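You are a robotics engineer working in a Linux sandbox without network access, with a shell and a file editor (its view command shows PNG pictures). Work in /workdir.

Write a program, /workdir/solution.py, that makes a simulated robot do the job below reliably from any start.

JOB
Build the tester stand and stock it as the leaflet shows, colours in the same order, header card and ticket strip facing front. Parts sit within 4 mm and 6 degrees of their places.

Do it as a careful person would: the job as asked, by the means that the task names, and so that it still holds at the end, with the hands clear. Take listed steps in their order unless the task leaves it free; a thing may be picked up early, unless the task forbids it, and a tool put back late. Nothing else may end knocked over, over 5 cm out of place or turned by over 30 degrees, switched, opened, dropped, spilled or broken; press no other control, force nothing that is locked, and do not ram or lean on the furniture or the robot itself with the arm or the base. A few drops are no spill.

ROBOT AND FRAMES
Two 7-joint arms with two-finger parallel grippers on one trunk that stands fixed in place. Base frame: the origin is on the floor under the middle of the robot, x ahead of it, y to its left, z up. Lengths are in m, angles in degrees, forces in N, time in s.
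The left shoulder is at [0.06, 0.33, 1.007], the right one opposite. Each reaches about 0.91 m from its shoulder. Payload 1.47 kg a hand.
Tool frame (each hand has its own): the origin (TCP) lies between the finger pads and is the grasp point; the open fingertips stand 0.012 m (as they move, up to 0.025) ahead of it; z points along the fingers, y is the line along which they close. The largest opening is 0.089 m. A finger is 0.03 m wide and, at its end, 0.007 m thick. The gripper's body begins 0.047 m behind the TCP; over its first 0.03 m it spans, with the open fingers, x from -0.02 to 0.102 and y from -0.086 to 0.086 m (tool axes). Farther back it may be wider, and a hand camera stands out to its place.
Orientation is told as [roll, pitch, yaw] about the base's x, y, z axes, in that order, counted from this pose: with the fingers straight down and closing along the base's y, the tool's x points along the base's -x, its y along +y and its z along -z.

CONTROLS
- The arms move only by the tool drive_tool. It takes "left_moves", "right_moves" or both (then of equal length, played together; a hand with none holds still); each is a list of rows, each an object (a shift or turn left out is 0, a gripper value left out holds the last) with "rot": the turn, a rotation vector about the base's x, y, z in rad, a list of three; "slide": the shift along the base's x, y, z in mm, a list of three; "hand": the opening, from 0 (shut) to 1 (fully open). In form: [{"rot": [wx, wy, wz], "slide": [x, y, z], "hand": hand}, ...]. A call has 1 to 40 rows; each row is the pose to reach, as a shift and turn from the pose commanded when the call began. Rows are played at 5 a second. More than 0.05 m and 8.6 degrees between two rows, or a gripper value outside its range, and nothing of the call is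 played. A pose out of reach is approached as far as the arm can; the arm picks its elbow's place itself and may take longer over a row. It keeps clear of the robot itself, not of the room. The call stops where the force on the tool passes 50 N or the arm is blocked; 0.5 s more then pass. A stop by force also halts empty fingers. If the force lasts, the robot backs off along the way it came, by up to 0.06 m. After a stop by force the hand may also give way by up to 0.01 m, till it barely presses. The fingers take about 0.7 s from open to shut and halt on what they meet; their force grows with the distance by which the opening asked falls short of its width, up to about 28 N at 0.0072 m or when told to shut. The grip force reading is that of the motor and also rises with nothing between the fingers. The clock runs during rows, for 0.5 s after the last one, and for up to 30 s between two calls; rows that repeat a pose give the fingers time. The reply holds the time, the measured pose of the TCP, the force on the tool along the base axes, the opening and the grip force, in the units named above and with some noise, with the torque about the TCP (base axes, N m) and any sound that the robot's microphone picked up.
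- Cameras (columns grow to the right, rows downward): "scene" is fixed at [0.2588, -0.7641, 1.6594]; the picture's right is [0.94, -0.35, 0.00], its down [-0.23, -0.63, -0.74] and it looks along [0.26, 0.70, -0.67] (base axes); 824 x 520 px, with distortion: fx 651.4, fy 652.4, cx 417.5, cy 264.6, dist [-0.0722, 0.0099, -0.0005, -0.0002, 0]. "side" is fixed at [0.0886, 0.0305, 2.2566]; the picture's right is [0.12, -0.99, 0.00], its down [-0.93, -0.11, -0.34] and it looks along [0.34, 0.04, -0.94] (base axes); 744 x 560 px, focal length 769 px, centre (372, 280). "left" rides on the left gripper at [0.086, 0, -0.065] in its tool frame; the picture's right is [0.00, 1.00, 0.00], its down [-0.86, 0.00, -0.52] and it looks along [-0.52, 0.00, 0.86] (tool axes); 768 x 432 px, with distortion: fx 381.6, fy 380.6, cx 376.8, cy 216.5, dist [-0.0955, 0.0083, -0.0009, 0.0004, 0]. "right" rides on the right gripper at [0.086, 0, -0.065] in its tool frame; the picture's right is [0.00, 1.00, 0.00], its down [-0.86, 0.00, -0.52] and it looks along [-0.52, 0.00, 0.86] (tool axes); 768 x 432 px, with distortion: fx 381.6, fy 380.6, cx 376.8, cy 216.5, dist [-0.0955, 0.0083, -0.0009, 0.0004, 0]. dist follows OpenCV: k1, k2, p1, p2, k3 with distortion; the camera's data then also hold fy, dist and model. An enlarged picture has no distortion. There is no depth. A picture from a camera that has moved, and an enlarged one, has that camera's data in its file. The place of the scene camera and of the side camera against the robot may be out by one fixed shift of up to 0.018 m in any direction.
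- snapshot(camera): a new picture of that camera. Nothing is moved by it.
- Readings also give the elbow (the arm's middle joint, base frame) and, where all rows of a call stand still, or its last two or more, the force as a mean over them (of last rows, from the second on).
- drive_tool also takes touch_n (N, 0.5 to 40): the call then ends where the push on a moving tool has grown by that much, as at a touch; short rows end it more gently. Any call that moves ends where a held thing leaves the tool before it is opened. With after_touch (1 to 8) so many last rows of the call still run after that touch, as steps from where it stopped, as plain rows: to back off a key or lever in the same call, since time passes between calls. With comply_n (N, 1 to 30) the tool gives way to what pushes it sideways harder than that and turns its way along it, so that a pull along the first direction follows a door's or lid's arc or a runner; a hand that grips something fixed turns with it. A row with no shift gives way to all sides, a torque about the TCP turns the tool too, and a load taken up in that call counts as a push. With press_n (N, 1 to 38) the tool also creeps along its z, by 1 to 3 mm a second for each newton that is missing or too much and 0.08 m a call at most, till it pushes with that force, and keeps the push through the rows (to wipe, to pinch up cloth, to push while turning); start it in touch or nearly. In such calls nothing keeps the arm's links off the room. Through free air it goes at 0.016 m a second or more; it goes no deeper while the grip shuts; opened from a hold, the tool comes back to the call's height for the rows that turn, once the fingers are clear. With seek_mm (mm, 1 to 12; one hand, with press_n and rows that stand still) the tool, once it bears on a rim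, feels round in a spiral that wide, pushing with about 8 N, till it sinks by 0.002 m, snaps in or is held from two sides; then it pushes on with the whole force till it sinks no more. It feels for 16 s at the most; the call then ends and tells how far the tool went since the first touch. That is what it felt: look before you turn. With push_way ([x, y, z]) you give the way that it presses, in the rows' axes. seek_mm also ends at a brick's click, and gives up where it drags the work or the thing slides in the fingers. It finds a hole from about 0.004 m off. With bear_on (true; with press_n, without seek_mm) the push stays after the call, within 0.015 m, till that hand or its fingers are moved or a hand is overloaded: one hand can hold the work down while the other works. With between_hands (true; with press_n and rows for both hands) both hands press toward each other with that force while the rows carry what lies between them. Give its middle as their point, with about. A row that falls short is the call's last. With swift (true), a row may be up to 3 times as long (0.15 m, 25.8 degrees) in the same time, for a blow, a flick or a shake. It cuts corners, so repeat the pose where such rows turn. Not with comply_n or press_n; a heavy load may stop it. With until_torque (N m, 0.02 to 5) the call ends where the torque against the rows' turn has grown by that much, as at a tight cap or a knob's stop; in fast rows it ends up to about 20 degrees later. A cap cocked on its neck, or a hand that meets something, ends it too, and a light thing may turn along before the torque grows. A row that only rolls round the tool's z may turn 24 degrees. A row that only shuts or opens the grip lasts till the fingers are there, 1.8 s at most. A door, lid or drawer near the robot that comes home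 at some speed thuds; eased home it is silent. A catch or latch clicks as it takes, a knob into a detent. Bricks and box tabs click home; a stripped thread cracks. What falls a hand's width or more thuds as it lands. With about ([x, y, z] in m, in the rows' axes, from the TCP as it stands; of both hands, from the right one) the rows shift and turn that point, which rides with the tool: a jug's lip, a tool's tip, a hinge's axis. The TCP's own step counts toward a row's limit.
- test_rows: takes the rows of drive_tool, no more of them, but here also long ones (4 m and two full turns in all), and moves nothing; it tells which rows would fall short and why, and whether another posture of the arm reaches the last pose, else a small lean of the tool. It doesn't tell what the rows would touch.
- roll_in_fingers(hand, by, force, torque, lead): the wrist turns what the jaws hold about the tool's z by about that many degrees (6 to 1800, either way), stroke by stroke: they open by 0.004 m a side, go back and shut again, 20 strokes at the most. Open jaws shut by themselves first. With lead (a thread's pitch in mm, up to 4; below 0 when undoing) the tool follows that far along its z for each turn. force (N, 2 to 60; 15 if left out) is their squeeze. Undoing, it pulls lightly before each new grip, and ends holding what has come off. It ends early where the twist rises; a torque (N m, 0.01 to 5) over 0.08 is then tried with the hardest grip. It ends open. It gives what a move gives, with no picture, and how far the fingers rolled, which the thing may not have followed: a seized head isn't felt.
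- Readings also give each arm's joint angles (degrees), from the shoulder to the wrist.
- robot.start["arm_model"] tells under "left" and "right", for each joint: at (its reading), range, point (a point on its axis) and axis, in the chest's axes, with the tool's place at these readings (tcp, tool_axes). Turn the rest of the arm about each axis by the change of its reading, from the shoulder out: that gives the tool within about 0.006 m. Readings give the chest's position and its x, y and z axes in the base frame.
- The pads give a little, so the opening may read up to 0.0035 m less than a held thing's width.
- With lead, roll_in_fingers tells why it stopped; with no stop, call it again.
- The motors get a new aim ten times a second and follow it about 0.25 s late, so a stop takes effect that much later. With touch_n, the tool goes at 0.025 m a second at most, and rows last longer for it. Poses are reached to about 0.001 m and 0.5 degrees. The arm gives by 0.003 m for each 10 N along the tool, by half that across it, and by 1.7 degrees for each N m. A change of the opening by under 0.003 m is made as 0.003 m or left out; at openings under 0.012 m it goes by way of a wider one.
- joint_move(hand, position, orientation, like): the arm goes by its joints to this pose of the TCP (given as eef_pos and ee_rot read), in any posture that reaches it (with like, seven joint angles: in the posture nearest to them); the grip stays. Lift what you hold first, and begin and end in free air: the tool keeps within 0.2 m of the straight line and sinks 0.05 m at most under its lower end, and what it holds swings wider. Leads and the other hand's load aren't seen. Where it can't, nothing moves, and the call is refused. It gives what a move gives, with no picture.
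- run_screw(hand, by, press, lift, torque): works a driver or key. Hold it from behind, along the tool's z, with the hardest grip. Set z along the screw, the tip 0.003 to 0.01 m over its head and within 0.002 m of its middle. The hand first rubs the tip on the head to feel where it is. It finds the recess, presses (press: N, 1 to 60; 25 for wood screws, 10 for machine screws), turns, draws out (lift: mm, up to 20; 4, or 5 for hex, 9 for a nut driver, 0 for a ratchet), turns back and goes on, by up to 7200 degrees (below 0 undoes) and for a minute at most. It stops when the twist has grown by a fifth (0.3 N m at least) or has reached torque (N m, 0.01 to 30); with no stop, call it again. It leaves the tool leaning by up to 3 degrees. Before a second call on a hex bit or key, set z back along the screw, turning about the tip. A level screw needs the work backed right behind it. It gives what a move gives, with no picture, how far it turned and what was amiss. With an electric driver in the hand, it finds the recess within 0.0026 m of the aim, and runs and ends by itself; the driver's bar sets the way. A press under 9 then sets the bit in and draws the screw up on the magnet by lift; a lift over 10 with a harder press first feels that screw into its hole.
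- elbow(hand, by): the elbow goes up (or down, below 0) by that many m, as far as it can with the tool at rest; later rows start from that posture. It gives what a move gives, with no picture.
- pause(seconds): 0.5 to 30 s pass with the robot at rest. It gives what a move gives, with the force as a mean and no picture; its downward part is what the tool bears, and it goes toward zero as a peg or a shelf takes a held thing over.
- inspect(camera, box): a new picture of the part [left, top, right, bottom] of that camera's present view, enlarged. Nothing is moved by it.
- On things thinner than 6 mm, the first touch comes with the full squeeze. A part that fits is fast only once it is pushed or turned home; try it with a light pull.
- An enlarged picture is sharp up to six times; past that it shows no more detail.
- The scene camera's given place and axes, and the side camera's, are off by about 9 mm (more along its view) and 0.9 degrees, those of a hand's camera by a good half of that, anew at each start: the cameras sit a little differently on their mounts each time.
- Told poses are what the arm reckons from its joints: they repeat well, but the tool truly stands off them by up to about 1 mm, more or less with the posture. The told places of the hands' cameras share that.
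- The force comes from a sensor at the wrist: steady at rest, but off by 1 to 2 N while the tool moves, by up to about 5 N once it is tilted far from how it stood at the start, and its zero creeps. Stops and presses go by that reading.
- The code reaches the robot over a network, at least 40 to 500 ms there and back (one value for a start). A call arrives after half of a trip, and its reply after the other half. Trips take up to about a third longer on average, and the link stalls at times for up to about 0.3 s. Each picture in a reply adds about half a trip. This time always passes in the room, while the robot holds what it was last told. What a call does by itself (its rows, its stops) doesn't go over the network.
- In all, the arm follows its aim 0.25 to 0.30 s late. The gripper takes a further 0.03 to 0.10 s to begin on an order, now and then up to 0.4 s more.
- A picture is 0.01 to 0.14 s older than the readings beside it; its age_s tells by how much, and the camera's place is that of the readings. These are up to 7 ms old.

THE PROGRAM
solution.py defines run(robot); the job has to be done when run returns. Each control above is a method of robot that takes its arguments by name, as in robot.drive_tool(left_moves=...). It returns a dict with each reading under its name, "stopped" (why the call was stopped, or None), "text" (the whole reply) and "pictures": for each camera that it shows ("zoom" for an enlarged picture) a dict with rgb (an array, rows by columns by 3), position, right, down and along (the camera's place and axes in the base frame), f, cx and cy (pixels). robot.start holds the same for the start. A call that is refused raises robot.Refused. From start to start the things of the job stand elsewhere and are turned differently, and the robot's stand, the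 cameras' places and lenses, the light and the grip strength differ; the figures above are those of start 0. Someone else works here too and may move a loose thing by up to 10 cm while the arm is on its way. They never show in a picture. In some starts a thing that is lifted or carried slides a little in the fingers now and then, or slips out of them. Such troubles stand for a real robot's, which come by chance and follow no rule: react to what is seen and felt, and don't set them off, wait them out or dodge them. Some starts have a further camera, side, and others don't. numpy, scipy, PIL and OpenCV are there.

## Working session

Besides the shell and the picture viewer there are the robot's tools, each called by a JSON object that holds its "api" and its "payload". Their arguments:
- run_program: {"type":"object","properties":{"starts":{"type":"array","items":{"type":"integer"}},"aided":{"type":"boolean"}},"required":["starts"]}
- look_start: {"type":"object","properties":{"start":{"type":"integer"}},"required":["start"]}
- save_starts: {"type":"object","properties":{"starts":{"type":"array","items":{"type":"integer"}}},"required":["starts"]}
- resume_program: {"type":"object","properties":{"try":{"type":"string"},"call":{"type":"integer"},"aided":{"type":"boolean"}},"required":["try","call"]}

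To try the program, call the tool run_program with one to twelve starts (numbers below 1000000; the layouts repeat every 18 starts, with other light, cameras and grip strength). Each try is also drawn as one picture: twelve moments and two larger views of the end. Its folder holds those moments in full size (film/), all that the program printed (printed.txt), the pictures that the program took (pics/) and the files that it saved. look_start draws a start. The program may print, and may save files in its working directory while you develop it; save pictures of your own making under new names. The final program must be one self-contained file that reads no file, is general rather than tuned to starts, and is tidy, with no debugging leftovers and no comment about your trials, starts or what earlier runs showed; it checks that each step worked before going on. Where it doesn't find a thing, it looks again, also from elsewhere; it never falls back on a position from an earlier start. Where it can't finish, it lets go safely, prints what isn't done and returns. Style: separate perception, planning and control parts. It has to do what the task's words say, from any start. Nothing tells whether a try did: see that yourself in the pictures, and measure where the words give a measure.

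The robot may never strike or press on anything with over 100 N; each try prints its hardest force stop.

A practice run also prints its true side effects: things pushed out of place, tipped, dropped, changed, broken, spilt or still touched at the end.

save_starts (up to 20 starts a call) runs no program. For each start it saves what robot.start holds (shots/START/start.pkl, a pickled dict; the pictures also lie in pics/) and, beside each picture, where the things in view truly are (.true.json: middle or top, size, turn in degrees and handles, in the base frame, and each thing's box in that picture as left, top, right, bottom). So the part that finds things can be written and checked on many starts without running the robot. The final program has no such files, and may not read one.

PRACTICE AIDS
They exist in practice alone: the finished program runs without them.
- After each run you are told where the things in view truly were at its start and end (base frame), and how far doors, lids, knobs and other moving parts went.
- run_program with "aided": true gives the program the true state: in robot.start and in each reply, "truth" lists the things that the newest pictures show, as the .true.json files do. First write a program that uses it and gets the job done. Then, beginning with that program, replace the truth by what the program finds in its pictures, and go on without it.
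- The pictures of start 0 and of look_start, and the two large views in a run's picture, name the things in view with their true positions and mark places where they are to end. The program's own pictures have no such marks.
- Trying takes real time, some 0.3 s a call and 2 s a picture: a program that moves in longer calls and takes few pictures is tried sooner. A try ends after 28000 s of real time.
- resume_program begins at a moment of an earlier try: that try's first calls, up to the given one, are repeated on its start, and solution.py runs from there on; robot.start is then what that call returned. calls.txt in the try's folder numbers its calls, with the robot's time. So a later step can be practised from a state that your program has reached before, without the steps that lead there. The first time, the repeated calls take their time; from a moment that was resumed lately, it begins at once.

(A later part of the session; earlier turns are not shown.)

```bash
cd /workdir && wc -l src/* && cat build.sh && cat src/00_head.py src/10_geometry.py src/20_shapes.py src/25_parts.py
```

```text
    8 src/00_head.py
   90 src/10_geometry.py
  198 src/20_shapes.py
  175 src/25_parts.py
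  240 src/30_vision.py
  120 src/35_search.py
   27 src/37_leaflet.py
   93 src/38_scene.py
   41 src/39_measure.py
   75 src/40_planning.py
  148 src/45_routes.py
  133 src/50_control.py
  224 src/60_job.py
 1572 total
#!/bin/bash
# build.sh            -> final solution.py ; build.sh exp.py -> development build with that file appended
cd /workdir
if [ -z "$1" ]; then cat src/*.py > solution.py; elif [ "$1" = dev ]; then cat src/*.py devhook.py > solution.py; else cat src/*.py devhook.py "$@" > solution.py; fi
python3 -c "import ast;ast.parse(open('solution.py').read())" && wc -l solution.py
import itertools
from functools import cached_property, lru_cache

import cv2
import numpy as np
from scipy.ndimage import gaussian_filter1d
from scipy.spatial.transform import Rotation

# ======================================================================================
# Geometry (all lengths in mm, poses as 4 x 4 matrices)
# ======================================================================================

X, Y, Z = np.eye(3)


def unit(v):
    v = np.asarray(v, float)
    return v / np.maximum(np.linalg.norm(v, axis=-1, keepdims=True), 1e-12)


def frame(rotation=np.eye(3), origin=(0, 0, 0)):
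    pose = np.eye(4)
    pose[:3, :3], pose[:3, 3] = rotation, origin
    return pose


def shift(x=0.0, y=0.0, z=0.0):
    return frame(origin=(x, y, z))


def turn(axis, degrees):
    return frame(Rotation.from_rotvec(np.radians(degrees) * unit(axis)).as_matrix())


def flat(x, y, z, yaw):
    """An upright pose at this place."""
    return shift(x, y, z) @ turn(Z, yaw)


def inverse(pose):
    back = pose[:3, :3].T
    return frame(back, -back @ pose[:3, 3])


def carry(pose, points):
    return np.asarray(points, float) @ pose[:3, :3].T + pose[:3, 3]


def twisted(pose, slide, rotvec, centre):
    """The pose after a turn about a point and a shift, both given in base axes."""
    rotation = Rotation.from_rotvec(rotvec).as_matrix()
    return frame(rotation, centre - rotation @ centre + slide) @ pose


def rotvec_between(start, goal):
    return Rotation.from_matrix(goal[:3, :3] @ start[:3, :3].T).as_rotvec()


def angle_between(start, goal):
    return np.degrees(np.linalg.norm(rotvec_between(start, goal)))


def distance(a, b):
    return np.linalg.norm(a[:3, 3] - b[:3, 3])


def between(start, goal, share):
    return twisted(start, share * (goal[:3, 3] - start[:3, 3]), share * rotvec_between(start, goal), start[:3, 3])


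def nearest_on(poses, pose):
    """The pose on a line of poses that is nearest to this one."""
    line = [between(a, b, share) for a, b in zip(poses, poses[1:]) for share in np.linspace(0, 1, 12)]
    return min(line, key=lambda other: distance(other, pose))


def yaw_of(pose):
    return np.degrees(np.arctan2(pose[1, 0], pose[0, 0]))


def tilt_of(pose):
    return np.degrees(np.arccos(np.clip(pose[2, 2], -1, 1)))


def wrap(degrees, period=360.0):
    return (degrees + period / 2) % period - period / 2


def ring(count):
    angles = np.linspace(0, 2 * np.pi, count, endpoint=False)
    return np.stack([np.cos(angles), np.sin(angles), 0 * angles], 1)


def spots(low, high, pitch):
    """The middles of equal stretches, about a pitch long, from low to high."""
    return np.linspace(low, high, 2 * max(1, round((high - low) / pitch)) + 1)[1::2]


# ======================================================================================
# Shapes: what the parts and the gripper look like
# ======================================================================================

# A cue is a mix of log R, G, B that is higher on a part than beside it.
CUES = {
    "white": (0.33, 0.34, 0.33), "teal": (-1.0, 0.4, 0.45), "wood": (1.0, -0.3, -0.7), "gold": (0.5, 0.4, -0.9),
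    "red": (1.0, -0.6, -0.4), "yellow": (0.5, 0.4, -0.9), "green": (-0.5, 1.0, -0.5), "blue": (-0.9, 0.0, 0.9),
    "purple": (0.3, -1.0, 0.7),
}


def rows_of(*fields):
    return np.stack(np.broadcast_arrays(*fields), 1).astype(float)


class Shape:
    """Convex solids (for hiding and clearance), the edges by which a camera measures them, and for
    finding them: skin (points and their areas as normals, by colour) and halo (points just outside)."""

    SPACING = 2.0

    def __init__(self, colour=None):
        self.colour = colour
        self.solids, self.corner_sets, self.barrels, self.skin = [], [], [], {}
        self.edges = np.zeros((0, 6, 3))
        self.halo = np.zeros((0, 3, 3))

    @cached_property
    def corners(self):
        return np.vstack(self.corner_sets)

    @cached_property
    def middle(self):
        return (self.corners.min(0) + self.corners.max(0)) / 2

    @cached_property
    def radius(self):
        return np.linalg.norm(self.corners - self.middle, axis=1).max()

    @cached_property
    def wires(self):
        """Points along the edges of the solids, for measuring clearances."""
        points = []
        for corners in self.corner_sets:
            box = [(k, k | bit) for k in range(8) for bit in (1, 2, 4) if not k & bit]
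            for a, b in box if len(corners) == 8 else [(k, k + 12) for k in range(12)]:
                points.append(np.linspace(corners[a], corners[b], 2 + int(np.linalg.norm(corners[b] - corners[a]) / 6)))
        return np.vstack(points)

    def box(self, low, high, pose=np.eye(4)):
        normals = np.vstack([np.eye(3), -np.eye(3)]) @ pose[:3, :3].T
        self.solids.append((normals, np.r_[high, np.negative(low)] + normals @ pose[:3, 3]))
        self.corner_sets.append(carry(pose, list(itertools.product(*zip(low, high)))))

    def cylinder(self, radius, low, high, colour):
        around = ring(12)
        self.solids.append((np.vstack([around, Z, -Z]), np.r_[[radius] * 12, high, -low]))
        self.corner_sets.append(np.vstack([around * radius + low * Z, around * radius + high * Z]))
        if colour == self.colour:
            self.barrels.append((radius, low, high))
        around, lean = ring(8), 0.42 * np.cross(Z, ring(8))
        heights = spots(low, high, 16)
        for z in heights:
            self.paint(colour, radius * around + z * Z, around * 0.79 * radius * (high - low) / len(heights))
            self.halo = np.concatenate([self.halo, rows_of((radius + 4) * around + z * Z, around + lean, around - lean)])

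    def paint(self, colour, points, area):
        patch = rows_of(np.reshape(points, (-1, 3)), area)
        self.skin[colour] = np.concatenate([self.skin.get(colour, np.zeros((0, 2, 3))), patch])

    def painted_box(self, low, high, pitch):
        self.box(low, high)
        lines = [spots(a, b, pitch) for a, b in zip(low, high)]
        for axis, (level, sign) in itertools.product(range(3), ((low, -1), (high, 1))):
            points = list(itertools.product(*lines[:axis], [level[axis]], *lines[axis + 1:]))
            area = np.delete(np.subtract(high, low), axis).prod() / len(points)
            self.paint(self.colour, points, sign * area * np.eye(3)[axis])

    def _add(self, points, tangent, face, wall, cue, rim):
        """An edge lies between a face and a wall. A rim (the wall's height) counts whenever its
        face is seen; other edges count only where they are part of the outline."""
        edges = rows_of(points, tangent, face, wall, CUES[cue], np.full(3, rim))
        self.edges = np.concatenate([self.edges, edges])
        if cue == self.colour:
            point, _, face, wall = edges[len(edges) % 12 // 2::12, :4].transpose(1, 0, 2)
            halo = rows_of(point + 2 * wall, face, -face) if rim else rows_of(point + 3.5 * (face + wall), face, wall)
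            self.halo = np.concatenate([self.halo, halo])

    def line(self, a, b, face, wall, cue, rim=0.0):
        a, b = np.array(a, float), np.array(b, float)
        length = np.linalg.norm(b - a)
        inset = min(1.5, length / 3)
        steps = np.linspace(inset, length - inset, max(2, int(length / self.SPACING)))[:, None]
        self._add(a + steps * unit(b - a), unit(b - a), face, wall, cue, rim)

    def loop(self, points, face, cue, rim=0.0):
        """The edges round a face, which lies to the left of them when seen from outside."""
        for a, b in zip(points, np.roll(points, -1, 0)):
            self.line(a, b, face, unit(np.cross(np.subtract(b, a), face)), cue, rim)

    def opening(self, xs, ys, z, depth):
        self.loop([(xs[0], ys[0], z), (xs[0], ys[1], z), (xs[1], ys[1], z), (xs[1], ys[0], z)], Z, "white", depth)

    def circle(self, centre, radius, face, cue, depth=0.0):
        """The end of a cylinder or, with a depth, the rim of a hole."""
        out = ring(int(2 * np.pi * radius / 1.5))
        self._add(centre + radius * out, np.cross(Z, out), face, -out if depth else out, cue, depth)

    def band(self, radius, z, away):
        """The line round a cylinder where the shape's colour ends; it is absent toward away."""
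        out = ring(int(2 * np.pi * radius / 1.5))
        edges = rows_of(radius * out + z * Z, np.cross(Z, out), out, away, CUES[self.colour], np.full(3, 1e-3))
        self.edges = np.concatenate([self.edges, edges])

    def prism(self, outline, through):
        """All outline edges of a polygon that is drawn out along a vector."""
        outline, through = np.array(outline, float), np.array(through, float)
        self.loop(outline + through, unit(through), self.colour)
        self.loop(outline[::-1], -unit(through), self.colour)
        walls = unit(np.cross(np.roll(outline, -1, 0) - outline, through))
        for corner, before, after in zip(outline, np.roll(walls, 1, 0), walls):
            if np.cross(before, after) @ through > 0:
                self.line(corner, corner + through, before, after, self.colour)

    def edges_seen_from(self, eye):
        """The edges, with the outlines of the round parts as they appear from this point."""
        found = [self.edges]
        away = np.hypot(eye[0], eye[1])
        for (radius, low, high), sign in itertools.product(self.barrels, (-1, 1)):
            if away > radius + 4:
                heights = np.arange(low + 1.5, high - 1, self.SPACING)[:, None]
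                angle = np.arctan2(eye[1], eye[0]) + sign * np.arccos(radius / away)
                out = np.array([np.cos(angle), np.sin(angle), 0])
                lean = 0.3 * np.cross(Z, out)
                found.append(rows_of(radius * out + heights * Z, Z, out + lean, out - lean, CUES[self.colour], np.zeros(3)))
        return np.concatenate(found)

    def gap_to(self, points):
        """How far these points are outside the shape (a low estimate; below 0 inside)."""
        return np.min([(points @ normals.T - limits).max(-1) for normals, limits in self.solids], 0)

    def hides(self, eye, points, margin):
        hidden = np.zeros(len(points), bool)
        for normals, limits in self.solids:
            room = limits + margin - normals @ eye
            if room.min() > 0:
                continue
            rate = (points - eye) @ normals.T
            at = room / np.where(np.abs(rate) < 1e-9, 1e-9, rate)
            enter = np.where(rate < 0, at, 0).max(1)
            leave = np.where(rate >= 0, at, 1).min(1)
            hidden |= enter < np.minimum(leave, 1)
        return hidden


class Body:
    """A shape at a pose."""

    def __init__(self, name, shape, pose):
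        self.name, self.shape, self.pose = name, shape, pose

    def at(self, pose):
        return Body(self.name, self.shape, pose)

    def corners(self):
        return carry(self.pose, self.shape.corners)

    def middle(self):
        return carry(self.pose, self.shape.middle)

    def gap_to(self, others, enough=15.0):
        """The least distance to any of the others (below 0 if they overlap), as far as it is under enough."""
        gap, middle = enough, self.middle()
        for other in others:
            if np.linalg.norm(other.middle() - middle) < self.shape.radius + other.shape.radius + gap:
                for solid, wired in ((self, other), (other, self)):
                    points = carry(inverse(solid.pose) @ wired.pose, wired.shape.wires)
                    corners = solid.shape.corners
                    points = points[((points > corners.min(0) - enough) & (points < corners.max(0) + enough)).all(1)]
                    if len(points):
                        gap = min(gap, solid.shape.gap_to(points).min())
        return gap


def unhidden(eye, points, bodies, margin=1.5):
    """Which of the points are seen from the eye, past the bodies."""
    seen = np.ones(len(points), bool)
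    sights = unit(points - eye)
    for body in bodies:
        offset = body.middle() - eye
        near = seen & (offset @ offset - np.maximum(sights @ offset, 0) ** 2 < (body.shape.radius + 3) ** 2)
        if near.any():
            back = inverse(body.pose)
            seen[near] = ~body.shape.hides(carry(back, eye), carry(back, points[near]), margin)
    return seen


# Part frames: x along the stand (to the right as seen from its front), y to the back, z up from the foot.
COLOURS = ("red", "yellow", "green", "blue", "purple")
HOLES = np.arange(-2, 3) * 36.0
SIDE_X = 102.0
TRAY_RIM = 16.0
PARTS_TRAY_FRONT = -97.0
LEAFLET_DOT_HEIGHT, LEAFLET_DOT_PITCH = 52.0, 13.75
SIDE_OUTLINE = [(-56, 0), (56, 0), (56, 112), (51.4, 112), (51.4, 92), (46.8, 92), (46.8, 112), (40, 112), (40, 72),
                (24, 72), (24, 84), (8, 84), (8, 72), (-8, 72), (-8, 38), (-24, 38), (-24, 50), (-40, 50), (-40, 38),
                (-56, 38)]


def block_shape(length, depth, height, colour, pitch):
    shape, x, y = Shape(colour), length / 2, depth / 2
    shape.painted_box((-x, -y, 0), (x, y, height), pitch)
    shape.prism([(-x, -y, 0), (x, -y, 0), (x, y, 0), (-x, y, 0)], height * Z)
    return shape


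def plinth_shape():
    shape = block_shape(240, 140, 18, "teal", 40)
    for x in (-SIDE_X, SIDE_X):
        shape.opening((x - 3.6, x + 3.6), (-50.6, 62.6), 18, 12)
    shape.opening((-60.8, 60.8), (-62.7, -57.3), 18, 12)
    shape.opening((-90.8, 90.8), (4.2, 39.8), 18, 6)
    return shape


def side_shape():
    shape = Shape("wood")
    shape.prism([(-3, y, z) for y, z in SIDE_OUTLINE], 6 * X)
    for (front, back), (low, high) in (((-56, -8), (0, 38)), ((-40, -24), (38, 50)), ((-8, 56), (0, 72)),
                                       ((8, 24), (72, 84)), ((40, 56), (72, 112))):
        shape.painted_box((-3, front, low), (3, back, high), 20)
    return shape


def shelf_shape(hole):
    shape = Shape("white")
    shape.box((-116, -21, 0), (116, 21, 6))
    shape.prism([(-116, -21, 0), (116, -21, 0), (116, 21, 0), (-116, 21, 0)], 6 * Z)
    for z, face in ((6, Z), (0, -Z)):
        rails = [(x, y, z) for x in spots(-116, 116, 22) for y in (-17, 17)]
        webs = [(x + sign * (hole / 2 + 2), 0, z) for x in HOLES for sign in (-1, 1)]
        shape.paint("white", rails + webs, 250 * face)
        for x in HOLES:
            shape.circle((x, 0, z), hole / 2, face, "white", 6)
    for x in (-SIDE_X, SIDE_X):
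        shape.opening((x - 4.05, x + 4.05), (-8.85, 8.85), 6, 6)
    return shape


def header_shape():
    shape = Shape("teal")
    notches = [(x + dx, z) for x in (-SIDE_X, SIDE_X) for dx, z in ((-3.5, 0), (-3.5, 12), (3.5, 12), (3.5, 0))]
    shape.prism([(x, 2, z) for x, z in [(-116, 0)] + notches + [(116, 0), (116, 80), (-116, 80)]], -4 * Y)
    shape.painted_box((-116, -2, 0), (116, 2, 80), 26)
    return shape


def round_shape(colour, cylinders):
    """Cylinders on one another, each given as (radius, low, high, colour)."""
    shape = Shape(colour)
    for cylinder in cylinders:
        shape.cylinder(*cylinder)
    for (radius, low, high, paint), face in ((cylinders[0], -Z), (cylinders[-1], Z)):
        shape.paint(paint, (high if face[2] > 0 else low) * Z + 0.6 * radius * ring(6), 0.52 * radius ** 2 * face)
    return shape


def bottle_shape(colour):
    shape = round_shape(colour, [(12.8, 0, 41, colour), (13.1, 41, 62, colour), (10, 67, 86, "white")])
    shape.circle(1.0 * Z, 12.9, -Z, colour)
    shape.band(10.2, 68.3, Z)
    shape.circle(86 * Z, 9.5, Z, "white")
    return shape


def balm_shape(colour):
    shape = round_shape(colour, [(10, 0, 8.5, "white"), (9.75, 8.5, 68, colour)])
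    shape.band(9.75, 8.5, -Z)
    shape.circle(68 * Z, 9.45, Z, colour)
    return shape


def tray_shape(half, front, back, inserts):
    """A tray with its rim and with inserts, each given as (low corner, high corner)."""
    shape = Shape()
    shape.box((-half, front, 0), (half, back, 4))
    for x in (-half, half - 3):
        shape.box((x, front, 0), (x + 3, back, TRAY_RIM))
    for y in (front, back - 3):
        shape.box((-half, y, 0), (half, y + 3, TRAY_RIM))
    for low, high in inserts:
        shape.box(low, high)
    return shape


def parts_tray_shape():
    """Its origin lies under the middle of the low shelf."""
    bearers = [((x - 5, -30, 0), (x + 5, 102, 20)) for x in (-53, 53)]
    holders = [((-112, y - 9, 0), (112, y + 9, 24)) for y in (126, 163)]
    return tray_shape(137, PARTS_TRAY_FRONT - 1.5, 184, bearers + holders)


def stock_tray_shape():
    """Its origin lies under the middle of the ticket strip."""
    holders = [((x - 8, -8, 0), (x + 8, 8, 16)) for x in (-42, 42)]
    return tray_shape(131, -32, 158, holders + [((-118, 40, 0), (118, 142, 20))])


def leaflet_shape():
    """Its origin lies at the middle of the row of dots."""
    shape = Shape()
    shape.box((-370, -5, -60), (60, 10, 255), turn(X, -29))
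    return shape


@lru_cache(maxsize=None)
def gripper_shape(opening):
    shape = Shape()
    tip = fingertip_reach(opening)
    half = opening / 2
    for sign in (-1, 1):
        side = turn(Z, 90 - 90 * sign)
        shape.box((-15.5, half, tip - 8), (15.5, half + 7, tip), side)
        shape.box((-15.5, half, tip - 41), (15.5, half + 13, tip - 8), side)
        shape.box((-14, min(half + 2, 30), -50), (14, half + 19, tip - 41), side)
        shape.box((-8, half + 10, -90), (8, np.interp(opening, (0, 22, 44, 89), (53, 64, 73, 87)), tip - 54), side)
    shape.box((-26, -54, -160), (26, 54, -47))
    shape.box((-58, -30, -120), (-26, 30, -78))
    shape.box((26, -15, -115), (75, 15, -80))
    shape.box((72, -22, -105), (112, 22, -56))
    return shape


def fingertip_reach(opening):
    return np.interp(opening, (0, 22, 44, 66, 89), (24.5, 25, 23.3, 19.3, 12))


class Part(Body):
    """A body that goes on the stand.

    seat: its place in the plinth's frame; entry: how far above that it meets its guides;
    anchors: (name, point in the plinth's frame) of the parts that guide it; tip: where the fingertips
    reach to on it; width: its thickness there; yaws: the ways the hand may stand to it, best first;
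    turns: the yaws under which it stays the same; rests: the most that it lies above the table."""

    def __init__(self, name, shape, seat, entry, tip, width, yaws, turns=(0,), anchors=(), rests=7.0):
        super().__init__(name, shape, None)
        self.seat, self.entry, self.anchors = shift(*seat), entry, anchors
        self.tip, self.width, self.yaws, self.turns, self.rests = np.array(tip, float), width, yaws, turns, rests


def parts_in_order(colours):
    """The leaflet's steps 2 to 6, with the stock's colours from left to right."""
    def on_sides(y, z):
        return ("left side", (-SIDE_X, y, z)), ("right side", (SIDE_X, y, z))

    ends, round_about = (0, 180), range(0, 360, 15)
    parts = [Part("riser", block_shape(180, 34, 33, "wood", 22), (0, 22, 12), 6, (0, 0, 16), 34, ends, ends)]
    parts += [Part(name, side_shape(), (x, 6, 6), 12, (0, 14, 50), 6, (90, 270))
              for name, x in (("right side", SIDE_X), ("left side", -SIDE_X))]
    parts += [Part(name, shelf_shape(hole), (0, y, z), 12, (0, 0, -1), 42, ends, ends, on_sides(y, z + 12), rests=22)
              for name, hole, y, z in (("low shelf", 21.7, -26, 44), ("high shelf", 28, 22, 78))]
    stock = list(zip(colours, HOLES))[::-1]
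    parts += [Part(colour + " bottle", bottle_shape(colour), (x, 22, 45), 39, (0, 0, 70), 20, ends, round_about,
                   [("high shelf", (x, 22, 84))]) for colour, x in stock]
    parts += [Part(colour + " balm", balm_shape(colour), (x, -26, 18), 32, (0, 0, 56), 19.5, (90,), round_about,
                   [("low shelf", (x, -26, 50))]) for colour, x in stock]
    parts += [Part("ticket strip", block_shape(120, 4, 32, "gold", 14), (0, -60, 6), 12, (0, 0, 26), 4, ends),
              Part("header card", header_shape(), (0, 55.1, 86), 32, (0, 0, 58), 4, ends, (0,), on_sides(55.1, 118))]
    return parts
```

```bash
cd /workdir && cat src/30_vision.py src/35_search.py
```

```text
# ======================================================================================
# Perception: pictures, edges and the fitting of poses
# ======================================================================================

# In the plane of log(R/G) and log(B/G): hue and its width in degrees, faintest and clear chroma.
HUES = {
    "teal": (178, 22, 0.05, 0.16), "wood": (-60, 8, 0.2, 0.34), "gold": (-79, 7, 0.35, 0.55),
    "red": (-7, 14, 0.2, 0.45), "yellow": (-82, 7, 0.45, 0.8), "green": (-131, 14, 0.2, 0.45),
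    "blue": (132, 16, 0.18, 0.38), "purple": (62, 16, 0.18, 0.38),
}


class View:
    """A picture with its lens and the pose of its camera (axes: right, down, along)."""

    def __init__(self, picture, correction=np.eye(4), white=None):
        axes = np.stack([picture["right"], picture["down"], picture["along"]], 1)
        self.told = frame(Rotation.from_matrix(axes).as_matrix(), 1000 * np.asarray(picture["position"]))
        self.pose = self.told @ correction
        self.rgb = np.asarray(picture["rgb"])[..., :3].astype(np.float32)
        self.size = np.array(self.rgb.shape[1::-1])
        self.focal = np.array([picture["f"], picture.get("fy") or picture["f"]])
        self.centre = np.array([picture["cx"], picture["cy"]]) - 0.5
        self.dist = np.zeros(5) if picture.get("dist") is None else np.asarray(picture["dist"], float)
        self.white = white_of(self.rgb) if white is None else white
        self.blockers = []
        self._masks = {}

    @property
    def eye(self):
        return self.pose[:3, 3]

    def project(self, points):
        """Pixels of base-frame points; far outside the picture for those out of the lens's field."""
        local = (np.asarray(points, float) - self.eye) @ self.pose[:3, :3]
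        depth = np.maximum(local[..., 2], 1e-3)
        x, y = local[..., 0] / depth, local[..., 1] / depth
        k1, k2, p1, p2, k3 = self.dist
        r2 = np.minimum(x * x + y * y, 2.6)
        gain = 1 + r2 * (k1 + r2 * (k2 + r2 * k3))
        bent = np.stack([x * gain + 2 * p1 * x * y + p2 * (r2 + 2 * x * x),
                         y * gain + 2 * p2 * x * y + p1 * (r2 + 2 * y * y)], -1)
        return np.clip(bent * self.focal + self.centre, -9000, 9000)

    def rays(self, pixels):
        lens = np.array([[self.focal[0], 0, self.centre[0]], [0, self.focal[1], self.centre[1]], [0, 0, 1]])
        ideal = cv2.undistortPoints(np.asarray(pixels, float).reshape(-1, 1, 2), lens, self.dist)[:, 0]
        return np.c_[ideal, np.ones(len(ideal))] @ self.pose[:3, :3].T

    def on_level(self, pixels, z):
        """Where the sight lines of these pixels meet the level z."""
        rays = self.rays(pixels)
        return self.eye + rays * ((z - self.eye[2]) / np.minimum(rays[:, 2:], -1e-3))

    def scale_at(self, points):
        """Pixels per mm at these points."""
        return self.focal[0] / np.linalg.norm(points - self.eye, axis=-1)

    def within(self, pixels, border=0):
        return ((pixels >= border) & (pixels <= self.size - 1 - border)).all(-1)

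    def mask(self, colour):
        """How surely each pixel shows this colour (0 to 1)."""
        if not self._masks:
            level = np.log(cv2.GaussianBlur(self.rgb, (0, 0), 0.7) / self.white.astype(np.float32) + 0.02)
            red, blue = level[..., 0] - level[..., 1], level[..., 2] - level[..., 1]
            self._tones = np.degrees(np.arctan2(blue, red)), np.hypot(red, blue), np.exp(level.mean(2))
        if colour not in self._masks:
            hue, chroma, light = self._tones
            if colour == "white":
                found = ramp(chroma, 0.10, 0.05) * ramp(light, 0.5, 0.8)
            else:
                middle, width, faint, clear = HUES[colour]
                found = ramp(np.abs(wrap(hue - middle)), 1.5 * width, width) * ramp(chroma, faint, clear)
                found *= ramp(light, 0.06, 0.11)
            self._masks[colour] = found.astype(np.float32)
        return self._masks[colour]

    def clear_of(self, bodies):
        """1 at the pixels that show neither a hand nor one of these bodies."""
        step = 4
        pixels = np.stack(np.meshgrid(*(np.arange(0, n, step) + (step - 1) / 2 for n in self.size)), -1)
        far = self.eye + 2000 * self.rays(pixels)
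        clear = unhidden(self.eye, far, self.blockers, 2.0).reshape(pixels.shape[:2]).astype(np.float32)
        clear = np.ascontiguousarray(np.kron(clear, np.ones((step, step), np.float32))[:self.size[1], :self.size[0]])
        for body in bodies:
            self.strike_out(clear, body)
        return clear

    def strike_out(self, image, body):
        for corners in body.shape.corner_sets:
            points = carry(body.pose, corners)
            if ((points - self.eye) @ self.pose[:3, 2]).min() > 15:
                cv2.fillConvexPoly(image, cv2.convexHull(np.int32(np.round(self.project(points)))), 0)


def white_of(rgb):
    """The colour of white things in a picture that shows some."""
    pixels = rgb[::3, ::3].reshape(-1, 3)
    light = pixels.sum(1)
    return np.median(pixels[light >= np.percentile(light, 99.3)], 0)


def ramp(values, none, full):
    return np.clip((values - none) / (full - none), 0, 1)


def sample(image, pixels):
    """Bilinear values of an image at an array of pixels (rows x columns x 2)."""
    parts = [cv2.remap(image, part.astype(np.float32), None, cv2.INTER_LINEAR, borderMode=cv2.BORDER_REPLICATE)
             for part in np.array_split(pixels, len(pixels) // 30000 + 1)]
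    return np.concatenate(parts)


def visible_edges(view, body, others):
    """The body's edge points that this view shows: (points, outward normals in the picture, cues)."""
    eye = carry(inverse(body.pose), view.eye)
    point, tangent, face, wall, cue, rim = body.shape.edges_seen_from(eye).transpose(1, 0, 2)
    sight = unit(eye - point)
    facing, walling = (sight * face).sum(1), (sight * wall).sum(1)
    is_rim = rim[:, 0] > 0
    keep = np.where(is_rim, facing > 0.1, facing * walling < 0)
    rotation = body.pose[:3, :3]
    world = carry(body.pose, point)
    pixels = view.project(world)
    along = unit(view.project(world + 0.1 * tangent @ rotation.T) - pixels)
    normal = along[:, ::-1] * (1, -1)
    outward = np.where(is_rim[:, None], wall, face + wall)
    normal *= np.sign(((view.project(world + 0.1 * outward @ rotation.T) - pixels) * normal).sum(1))[:, None]
    wall_width = ((view.project(world - rim * face @ rotation.T) - pixels) * normal).sum(1)
    keep &= ~(is_rim & (walling > 0) & (wall_width > 0.6) & (wall_width < 2.5))
    keep &= view.within(pixels, 4) & (np.abs((sight * tangent).sum(1)) < 0.97)
    keep[keep] = unhidden(view.eye, world[keep], [body], -0.7)
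    keep[keep] = unhidden(view.eye, world[keep], [other for other in others + view.blockers if other.name != body.name])
    return world[keep], normal[keep], cue[keep]


def find_edges(view, points, normals, cues, reach):
    """How many pixels along its normal each edge point is seen from where it is expected
    (NaN where no edge with the right cue lies within reach, given in mm)."""
    scale = view.scale_at(points)[:, None]
    stride = np.maximum(1, scale / 2.5)
    reach = np.maximum(2, reach * scale / stride)
    steps = np.arange(-np.ceil(reach.max()) - 4, np.ceil(reach.max()) + 4.1, 0.5)
    normals = (normals * stride)[:, None]
    lines = view.project(points)[:, None] + steps[None, :, None] * normals
    across = normals[..., ::-1] * (1, -1)
    profiles = sum(sample(view.rgb, lines + side * across) for side in (-1, 0, 1)) / 3
    level = np.einsum("nsc,nc->ns", np.log(profiles + 8), cues)
    drop = -gaussian_filter1d(level, 2.2, axis=1, order=1) * 5.5
    peak = (drop >= np.roll(drop, 1, 1)) & (drop > np.roll(drop, -1, 1)) & (drop > 0.09) & (np.abs(steps) <= reach)
    merit = np.where(peak, np.sqrt(np.abs(drop)) / (1 + (steps / reach) ** 2), 0)
    best, rows = merit.argmax(1), np.arange(len(points))
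    best = np.clip(best, 6, len(steps) - 7)

    # The cue picks the edge; its exact place is the steepest change of the plain colours.
    change = unit(profiles[rows, best + 3] - profiles[rows, best - 3])
    slope = gaussian_filter1d(np.einsum("nsc,nc->ns", profiles, change), 1.6, axis=1, order=1)
    near = best[:, None] + np.arange(-3, 4)
    top = near[rows, slope[rows[:, None], near].argmax(1)]
    before, here, after = (slope[rows, top + k] for k in (-1, 0, 1))
    fraction = np.clip(0.5 * (before - after) / np.minimum(before - 2 * here + after, -1e-6), -1, 1)
    return np.where(merit.max(1) > 0, (steps[top] + 0.5 * fraction) * stride[:, 0], np.nan)


class Freedom:
    """Bodies or views that a fit may move together, and by about how much (mm and degrees,
    along and about the axes of the anchor; without one, of each thing's own pose)."""

    def __init__(self, things, slide=(0, 0, 0), rotate=(0, 0, 0), anchor=None):
        self.things, self.anchor = list(things), anchor
        self.spread = np.r_[np.broadcast_to(slide, 3), np.radians(np.broadcast_to(rotate, 3))]
        self.moved = np.zeros(6)

    def axes_of(self, thing):
        return thing.pose if self.anchor is None else self.anchor

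    def columns(self, thing, points, gradient):
        axes = self.axes_of(thing)
        lever = np.cross(points - axes[:3, 3], gradient)
        return np.c_[gradient @ axes[:3, :3], lever @ axes[:3, :3]] * self.spread

    def move(self, step):
        self.moved += step
        step = step * self.spread
        for thing in self.things:
            axes = self.axes_of(thing)
            thing.pose = twisted(thing.pose, axes[:3, :3] @ step[:3], axes[:3, :3] @ step[3:], axes[:3, 3])


class Match:
    """Edge points of a body, and the lines in a view on which they were seen."""

    def __init__(self, view, body, others, reach):
        self.view, self.body = view, body
        points, self.normals, cues = visible_edges(view, body, others)
        self.local, self.scale = carry(inverse(body.pose), points), view.scale_at(points)
        self.seen = self.place_of(points) + (find_edges(view, points, self.normals, cues, reach) if len(points) else 0)
        self.noise = np.hypot(0.5, 0.15 * self.scale)

    def place_of(self, points):
        return (self.view.project(points) * self.normals).sum(1)

    def errors(self):
        return np.nan_to_num(self.seen - self.place_of(carry(self.body.pose, self.local)), nan=1e3)

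    def equations(self, freedoms, tolerance):
        """Weighted rows and errors for one step of a fit; errors beyond the tolerance (mm) count little."""
        points, errors = carry(self.body.pose, self.local), self.errors()
        gradient = np.stack([self.place_of(points + 0.01 * axis) for axis in (X, Y, Z)], 1)
        gradient = 100 * (gradient - self.place_of(points)[:, None])
        rows = np.zeros((len(points), len(freedoms), 6))
        for k, freedom in enumerate(freedoms):
            for thing, sign in ((self.body, 1), (self.view, -1)):
                if thing in freedom.things:
                    rows[:, k] += freedom.columns(thing, points, sign * gradient)
        weight = 0.4 / self.noise / (1 + (errors / np.maximum(tolerance * self.scale, 1.2 * self.noise)) ** 2)
        return rows.reshape(len(points), 6 * len(freedoms)) * weight[:, None], errors * weight


def fit(views, bodies, freedoms, others=(), reaches=(5, 3, 1.5, 1)):
    """Move the free things till the bodies' edges lie on those in the pictures, searching within each
    of the reaches (mm) in turn. Returns for each body's name the share of its visible edge points that match."""
    everything = list(bodies) + [other for other in others if other.name not in {body.name for body in bodies}]
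    for reach in reaches:
        matches = [Match(view, body, everything, reach) for view, body in itertools.product(views, bodies)]
        matches = [match for match in matches if len(match.local)]
        for tolerance in np.array([0.6, 0.3, 0.2]) * reach:
            matrix, pull = np.eye(6 * len(freedoms)), -np.concatenate([freedom.moved for freedom in freedoms])
            for match in matches:
                rows, errors = match.equations(freedoms, tolerance)
                matrix, pull = matrix + rows.T @ rows, pull + rows.T @ errors
            for freedom, step in zip(freedoms, np.linalg.solve(matrix, pull).reshape(-1, 6)):
                freedom.move(step)
    hits = {body.name: [np.zeros(12)] for body in bodies}
    for match in matches:
        hits[match.body.name].append(np.abs(match.errors()) < 2 * match.noise)
    return {name: np.concatenate(found).mean() for name, found in hits.items()}


# ======================================================================================
# Perception: finding parts by their colours
# ======================================================================================

class Search:
    """Looks for shapes in some views, leaving out what is known already."""

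    def __init__(self, views, known=()):
        self.views, self.known = list(views), list(known)
        self.clear = {view: view.clear_of(known) for view in self.views}
        self.random = np.random.default_rng(1)

    def explain(self, body):
        self.known.append(body)
        for view in self.views:
            view.strike_out(self.clear[view], body)

    def _lookup(self, view, colour, poses, points):
        """At each of the points under each of the poses: whether it is in plain view, and has the colour."""
        pixels = view.project(points @ poses[:, :3, :3].transpose(0, 2, 1) + poses[:, None, :3, 3])
        spot = np.clip(np.rint(pixels).astype(int), 0, view.size - 1)
        column, row = spot[..., 0], spot[..., 1]
        return self.clear[view][row, column] * view.within(pixels), view.mask(colour)[row, column]

    def likeness(self, shape, poses, views=None):
        """How well the shape's colours fill its outline, and end there, at each of these poses (up to 1)."""
        total, coverage = 0.0, 0.0
        for view in views or self.views:
            eye = np.einsum("nji,nj->ni", poses[:, :3, :3], view.eye - poses[:, :3, 3])
            sight = unit(eye - shape.middle)
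            hits, seen, area = 0.0, 1e-6, 1e-6
            for colour, skin in shape.skin.items():
                facing = np.maximum(sight @ skin[:, 1].T, 0)
                clear, found = self._lookup(view, colour, poses, skin[:, 0])
                hits, seen, area = hits + (facing * clear * found).sum(1), seen + (facing * clear).sum(1), area + facing.sum(1)
            clear, found = self._lookup(view, shape.colour, poses, shape.halo[:, 0])
            outline = clear * ((sight @ shape.halo[:, 1].T) * (sight @ shape.halo[:, 2].T) < 0)
            spill = (outline * found).sum(1) / (outline.sum(1) + 1)
            total, coverage = total + (hits / seen - 0.8 * spill) * seen / area, coverage + seen / area
        return total / (coverage + 0.25)

    def _guesses(self, view, shape, stances, levels, count):
        """Poses that put some point of the shape on some pixel of its colour."""
        rows, columns = np.nonzero(view.mask(shape.colour) * self.clear[view] > 0.6)
        if len(rows) < 12:
            return np.zeros((0, 4, 4))
        pick = self.random.integers(len(rows), size=count)
        poses = np.array(stances)[self.random.integers(len(stances), size=count)]
        poses = yawed(self.random.uniform(0, 360, count)) @ poses
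        poses[:, 2, 3] += self.random.uniform(*levels, count)
        skin = shape.skin[shape.colour][:, 0]
        points = np.einsum("nij,nj->ni", poses[:, :3, :3], skin[self.random.integers(len(skin), size=count)]) + poses[:, :3, 3]
        poses[:, :3, 3] += view.on_level(np.c_[columns[pick], rows[pick]], points[:, 2:]) - points
        return poses

    def _vary(self, shape, poses, spread, levels):
        """Random neighbours of these poses; a third of them are far along the shape's length."""
        count, sizes = len(poses), np.ptp(shape.corners, axis=0)
        steps = self.random.normal(0, spread, (count, 4)) * (4 + sizes.max() / 30, 4 + sizes.max() / 30, 2, 10)
        jumps = self.random.normal(0, sizes.max() / 6, (count, 1)) * poses[:, :2, sizes.argmax()]
        steps[::3] *= 0.2
        steps[::3, :2] += jumps[::3]
        rest = poses[:, 2, 3] + (poses[:, 2, :3] @ shape.corners.T).min(1)
        steps[:, 2] = np.clip(rest + steps[:, 2], *levels) - rest
        middles = poses[:, :3, :3] @ shape.middle + poses[:, :3, 3]
        varied = yawed(steps[:, 3]) @ poses
        varied[:, :3, 3] = middles + steps[:, :3] - varied[:, :3, :3] @ shape.middle
        return varied

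    def _leaders(self, shape, poses, count, apart):
        """The likeliest few poses that lie some way apart."""
        poses = poses[np.argsort(-self.likeness(shape, poses))]
        long_axis = poses[:, :3, np.ptp(shape.corners, axis=0).argmax()]
        middles = poses[:, :3, :3] @ shape.middle + poses[:, :3, 3]
        chosen = [0]
        for k in range(1, len(poses)):
            differs = np.linalg.norm(middles[chosen] - middles[k], axis=1) + 30 * np.linalg.norm(long_axis[chosen] - long_axis[k], axis=1)
            if len(chosen) < count and differs.min() > apart:
                chosen.append(k)
        return poses[chosen]

    def candidates(self, shape, stances, levels, area, tries=2000):
        """A few likely poses. Stances are ways of resting on z = 0, levels the lowest and highest
        surface that the shape may rest on, and area the least and greatest x, y of its middle."""
        leaders = []
        for view in self.views:
            poses = self._guesses(view, shape, stances, levels, tries)
            middles = poses[:, :2, :3] @ shape.middle + poses[:, :2, 3]
            poses = poses[((middles > area[0]) & (middles < area[1])).all(1)]
            leaders.append(poses[np.argsort(-self.likeness(shape, poses, [view]))[:50]])
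        poses = np.concatenate(leaders)
        if not len(poses):
            return []
        for spread, keep, brood in ((1.0, 50, 9), (0.7, 30, 12), (0.5, 16, 21), (0.3, 10, 30), (0.2, 6, 30), (0.1, 4, 30)):
            poses = self._leaders(shape, poses, keep, 14)
            poses = np.concatenate([poses, self._vary(shape, np.repeat(poses, brood, 0), spread, levels)])
        return list(self._leaders(shape, poses, 3, 14))

    def find(self, part, stances, levels, area):
        """The part at the pose that best fits colours and edges, and how well (None if nowhere)."""
        best, best_merit = None, 0.0
        for pose in self.candidates(part.shape, stances, levels, area):
            middle = carry(pose, part.shape.middle)
            for angle in (0, np.pi)[:1 if part.shape.barrels else 2]:
                body = part.at(twisted(pose, 0, angle * Z, middle))
                if self.likeness(part.shape, body.pose[None])[0] + 0.5 > best_merit:
                    freedom = Freedom([body], (4, 4, 3), (0.5, 0.5, 4), anchor=shift(*middle))
                    share = fit(self.views, [body], [freedom], self.known, reaches=(7, 4, 2))[body.name]
                    merit = self.likeness(part.shape, body.pose[None])[0] + 0.5 * share
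                    if merit > best_merit:
                        best, best_merit = body, merit
        return best, best_merit


def yawed(angles):
    poses = np.tile(np.eye(4), (len(angles), 1, 1))
    poses[:, :3, :3] = Rotation.from_rotvec(np.radians(angles)[:, None] * Z).as_matrix()
    return poses
```

```bash
cd /workdir && cat src/37_leaflet.py src/38_scene.py src/39_measure.py
```

```text
def colour_dots(view, known):
    """The small round patches of stock colours in a view: (colour, pixel, diameter)."""
    clear, dots = view.clear_of(known), []
    for colour in COLOURS:
        _, _, stats, middles = cv2.connectedComponentsWithStats(np.uint8(view.mask(colour) * clear > 0.4))
        for (_, _, width, height, area), middle in zip(stats[1:], middles[1:]):
            if area > 10 and area > 0.6 * width * height and 0.5 < width / height < 2:
                dots.append((colour, middle, 2 * np.sqrt(area / np.pi)))
    return dots


def rows_of_dots(view, known):
    """The leaflet's plan shows the stock as five evenly spaced dots. Yields the colours of each
    such row from left to right, with their pixels."""
    dots = colour_dots(view, known)
    for first, last in itertools.combinations(dots, 2):
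        spacing = np.linalg.norm(last[1] - first[1]) / 4
        expected = np.linspace(first[1], last[1], 5)
        row = [min(dots, key=lambda dot: np.linalg.norm(dot[1] - place)) for place in expected]
        pixels = np.array([dot[1] for dot in row])
        if (len({dot[0] for dot in row}) == 5 and np.abs(pixels - expected).max() < 0.25 * spacing
                and all(0.33 < dot[2] / spacing < 0.75 for dot in row)):
            rays = unit(view.rays(pixels))
            step = 1 if np.cross(rays[0], rays[-1])[2] < 0 else -1
            yield [dot[0] for dot in row[::step]], pixels[::step]


# ======================================================================================
# Perception: what is known of the table
# ======================================================================================

TABLE_AREA = np.array([(260, -680), (880, 720)])
UPRIGHT = [np.eye(4)]
FOUND = 0.6
IN_PARTS_TRAY = {"low shelf": (0, 0), "high shelf": (0, 72), "header card": (0, 163)}


class Scene:
    """The plinth, the parts (a part's pose is None while it is lost) and the trays and leaflet round them."""

    def __init__(self):
        self.plinth = Body("plinth", plinth_shape(), None)
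        self.parts, self.built, self.fixtures = [], [], {}

    @property
    def table(self):
        return self.plinth.pose[2, 3]

    def named(self, name):
        return next(part for part in self.parts if part.name == name)

    def stand(self):
        return [self.plinth] + self.built

    def things(self, *without):
        return [body for body in [self.plinth] + self.parts if body.pose is not None and body not in without]

    def loose(self):
        return self.things(*self.stand())

    def obstacles(self, *without):
        return self.things(*without) + [body for body in self.fixtures.values() if body not in without]

    def place_of(self, part):
        """Where the part belongs, given how the parts that guide it really stand."""
        place = self.plinth.pose @ part.seat
        if not part.anchors:
            return place
        drawn = carry(self.plinth.pose, [point for _, point in part.anchors])
        real = np.array([carry(self.named(name).pose @ inverse(self.named(name).seat), point) for name, point in part.anchors])
        angle = np.cross(unit(drawn[-1] - drawn[0]), unit(real[-1] - real[0]))[2]
        return twisted(place, (real - drawn).mean(0) * (1, 1, 0), angle * Z, drawn.mean(0))

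    def seek(self, part, search):
        """Look for a part anywhere on the table; its pose stays None if it is not seen."""
        found, merit = search.find(part, UPRIGHT, (self.table, self.table + part.rests), TABLE_AREA)
        part.pose = found.pose if merit > FOUND else None
        if part.pose is not None:
            search.explain(part)

    def seek_lost(self, views):
        """Look for all lost parts, the big ones first."""
        search = Search(views, self.things())
        for part in sorted(self.parts, key=lambda part: -part.shape.radius):
            if part.pose is None:
                self.seek(part, search)

    def note_trays(self):
        """Place the trays by the parts that they hold."""
        guesses = []
        for name, offset in IN_PARTS_TRAY.items():
            pose = facing_robot(self.named(name).pose) @ shift(*np.negative(offset))
            guesses.append((pose[0, 3], pose[1, 3], yaw_of(pose)))
        x, y, yaw = np.median(guesses, 0)
        self.fixtures["parts tray"] = Body("parts tray", parts_tray_shape(), flat(x, y, self.table, yaw))
        strip = facing_robot(self.named("ticket strip").pose)
        self.fixtures["stock tray"] = Body("stock tray", stock_tray_shape(), flat(*strip[:2, 3], self.table, yaw_of(strip)))

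    def note_leaflet(self, view):
        """The stock's colours from left to right, if this view shows the leaflet's plan."""
        for colours, pixels in rows_of_dots(view, self.things()):
            dots = view.on_level(pixels, self.table + LEAFLET_DOT_HEIGHT)
            along = (dots[-1] - dots[0]) / 4
            if abs(np.linalg.norm(along) - LEAFLET_DOT_PITCH) < 1.5:
                pose = flat(*dots.mean(0), np.degrees(np.arctan2(along[1], along[0])))
                self.fixtures["leaflet"] = Body("leaflet", leaflet_shape(), pose)
                return colours
        return None


def facing_robot(pose):
    """The pose, or the same turned half round: whichever has its front (-y) toward the robot."""
    return pose if pose[0, 1] > 0 else pose @ turn(Z, 180)


def misfit(part, place):
    """How far the part's corners are from where they would be at this place."""
    return carry(part.pose, part.shape.corners) - carry(place, part.shape.corners)


def calibrate(scene, views_by_arm, level_known):
    """Fit the mounts of the hands' cameras, and everything seen in their views. Returns the mounts."""
    freedoms = [Freedom(views, 6, 1) for views in views_by_arm]
    freedoms += [Freedom([body], (4, 4, 2), (0.3, 0.3, 2)) for body in scene.loose()]
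    freedoms += [Freedom([scene.plinth], (10, 10, 0 if level_known else 10), (0, 0, 4))]
    reaches = (3, 2, 1.5) if scene.loose() else (20, 14, 9, 5, 3, 1.5)
    share = fit(sum(views_by_arm, []), scene.things(), freedoms, reaches=reaches)["plinth"]
    return [inverse(views[0].told) @ views[0].pose for views in views_by_arm] if share > 0.4 else None


def refit_loose(scene, part, views):
    """Fit a part where it is thought to be. Returns whether it was seen there."""
    trial, others = part.at(part.pose), scene.things(part)
    freedom = Freedom([trial], (4, 4, 0.3), (0.7, 0.7, 3), anchor=shift(*trial.middle()))
    share = fit(views, [trial], [freedom], others, reaches=(6, 3, 1.5))[part.name]
    seen = Search(views, others).likeness(part.shape, trial.pose[None])[0] + 0.5 * share > FOUND
    if seen:
        part.pose = trial.pose
    return seen


def squared_up(in_hand, hold, reach):
    """A part's pose in the tool's frame, centred between the fingers and flat against them:
    it can only have slid or swung in their plane. reach is where they press on it."""
    slip = shift(z=-reach) @ in_hand @ hold @ shift(z=reach)
    swing = np.degrees(np.arctan2(slip[0, 2], slip[2, 2]))
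    return shift(slip[0, 3], 0, slip[2, 3] + reach) @ turn(Y, swing) @ shift(z=-reach) @ inverse(hold)


def refit_stand(scene, views, reaches, part=None, grip=None):
    """Fit the stand and a part that is on its way to it; grip is the tool's pose at the fingertips while
    it holds the part. Returns the shares of the edges that match, by name."""
    stand = scene.stand()
    freedoms = [Freedom(stand, (5, 5, 0), (0, 0, 2), anchor=scene.plinth.pose)]
    freedoms += [Freedom([views[0]], 0.5, 0.1)] + [Freedom([view], 1.5, 0.3) for view in views[1:]]
    if part is not None:
        freedoms += [Freedom([scene.named(name)], (0.3, 0.3, 0.1), 0.2) for name, _ in part.anchors]
        freedoms += [Freedom([part], (2, 2, 2), 2) if grip is None else Freedom([part], (5, 0.3, 5), (0.25, 5, 0.2), anchor=grip)]
    return fit(views, stand + [part] * (part is not None and part not in stand), freedoms, scene.things(), reaches)
```

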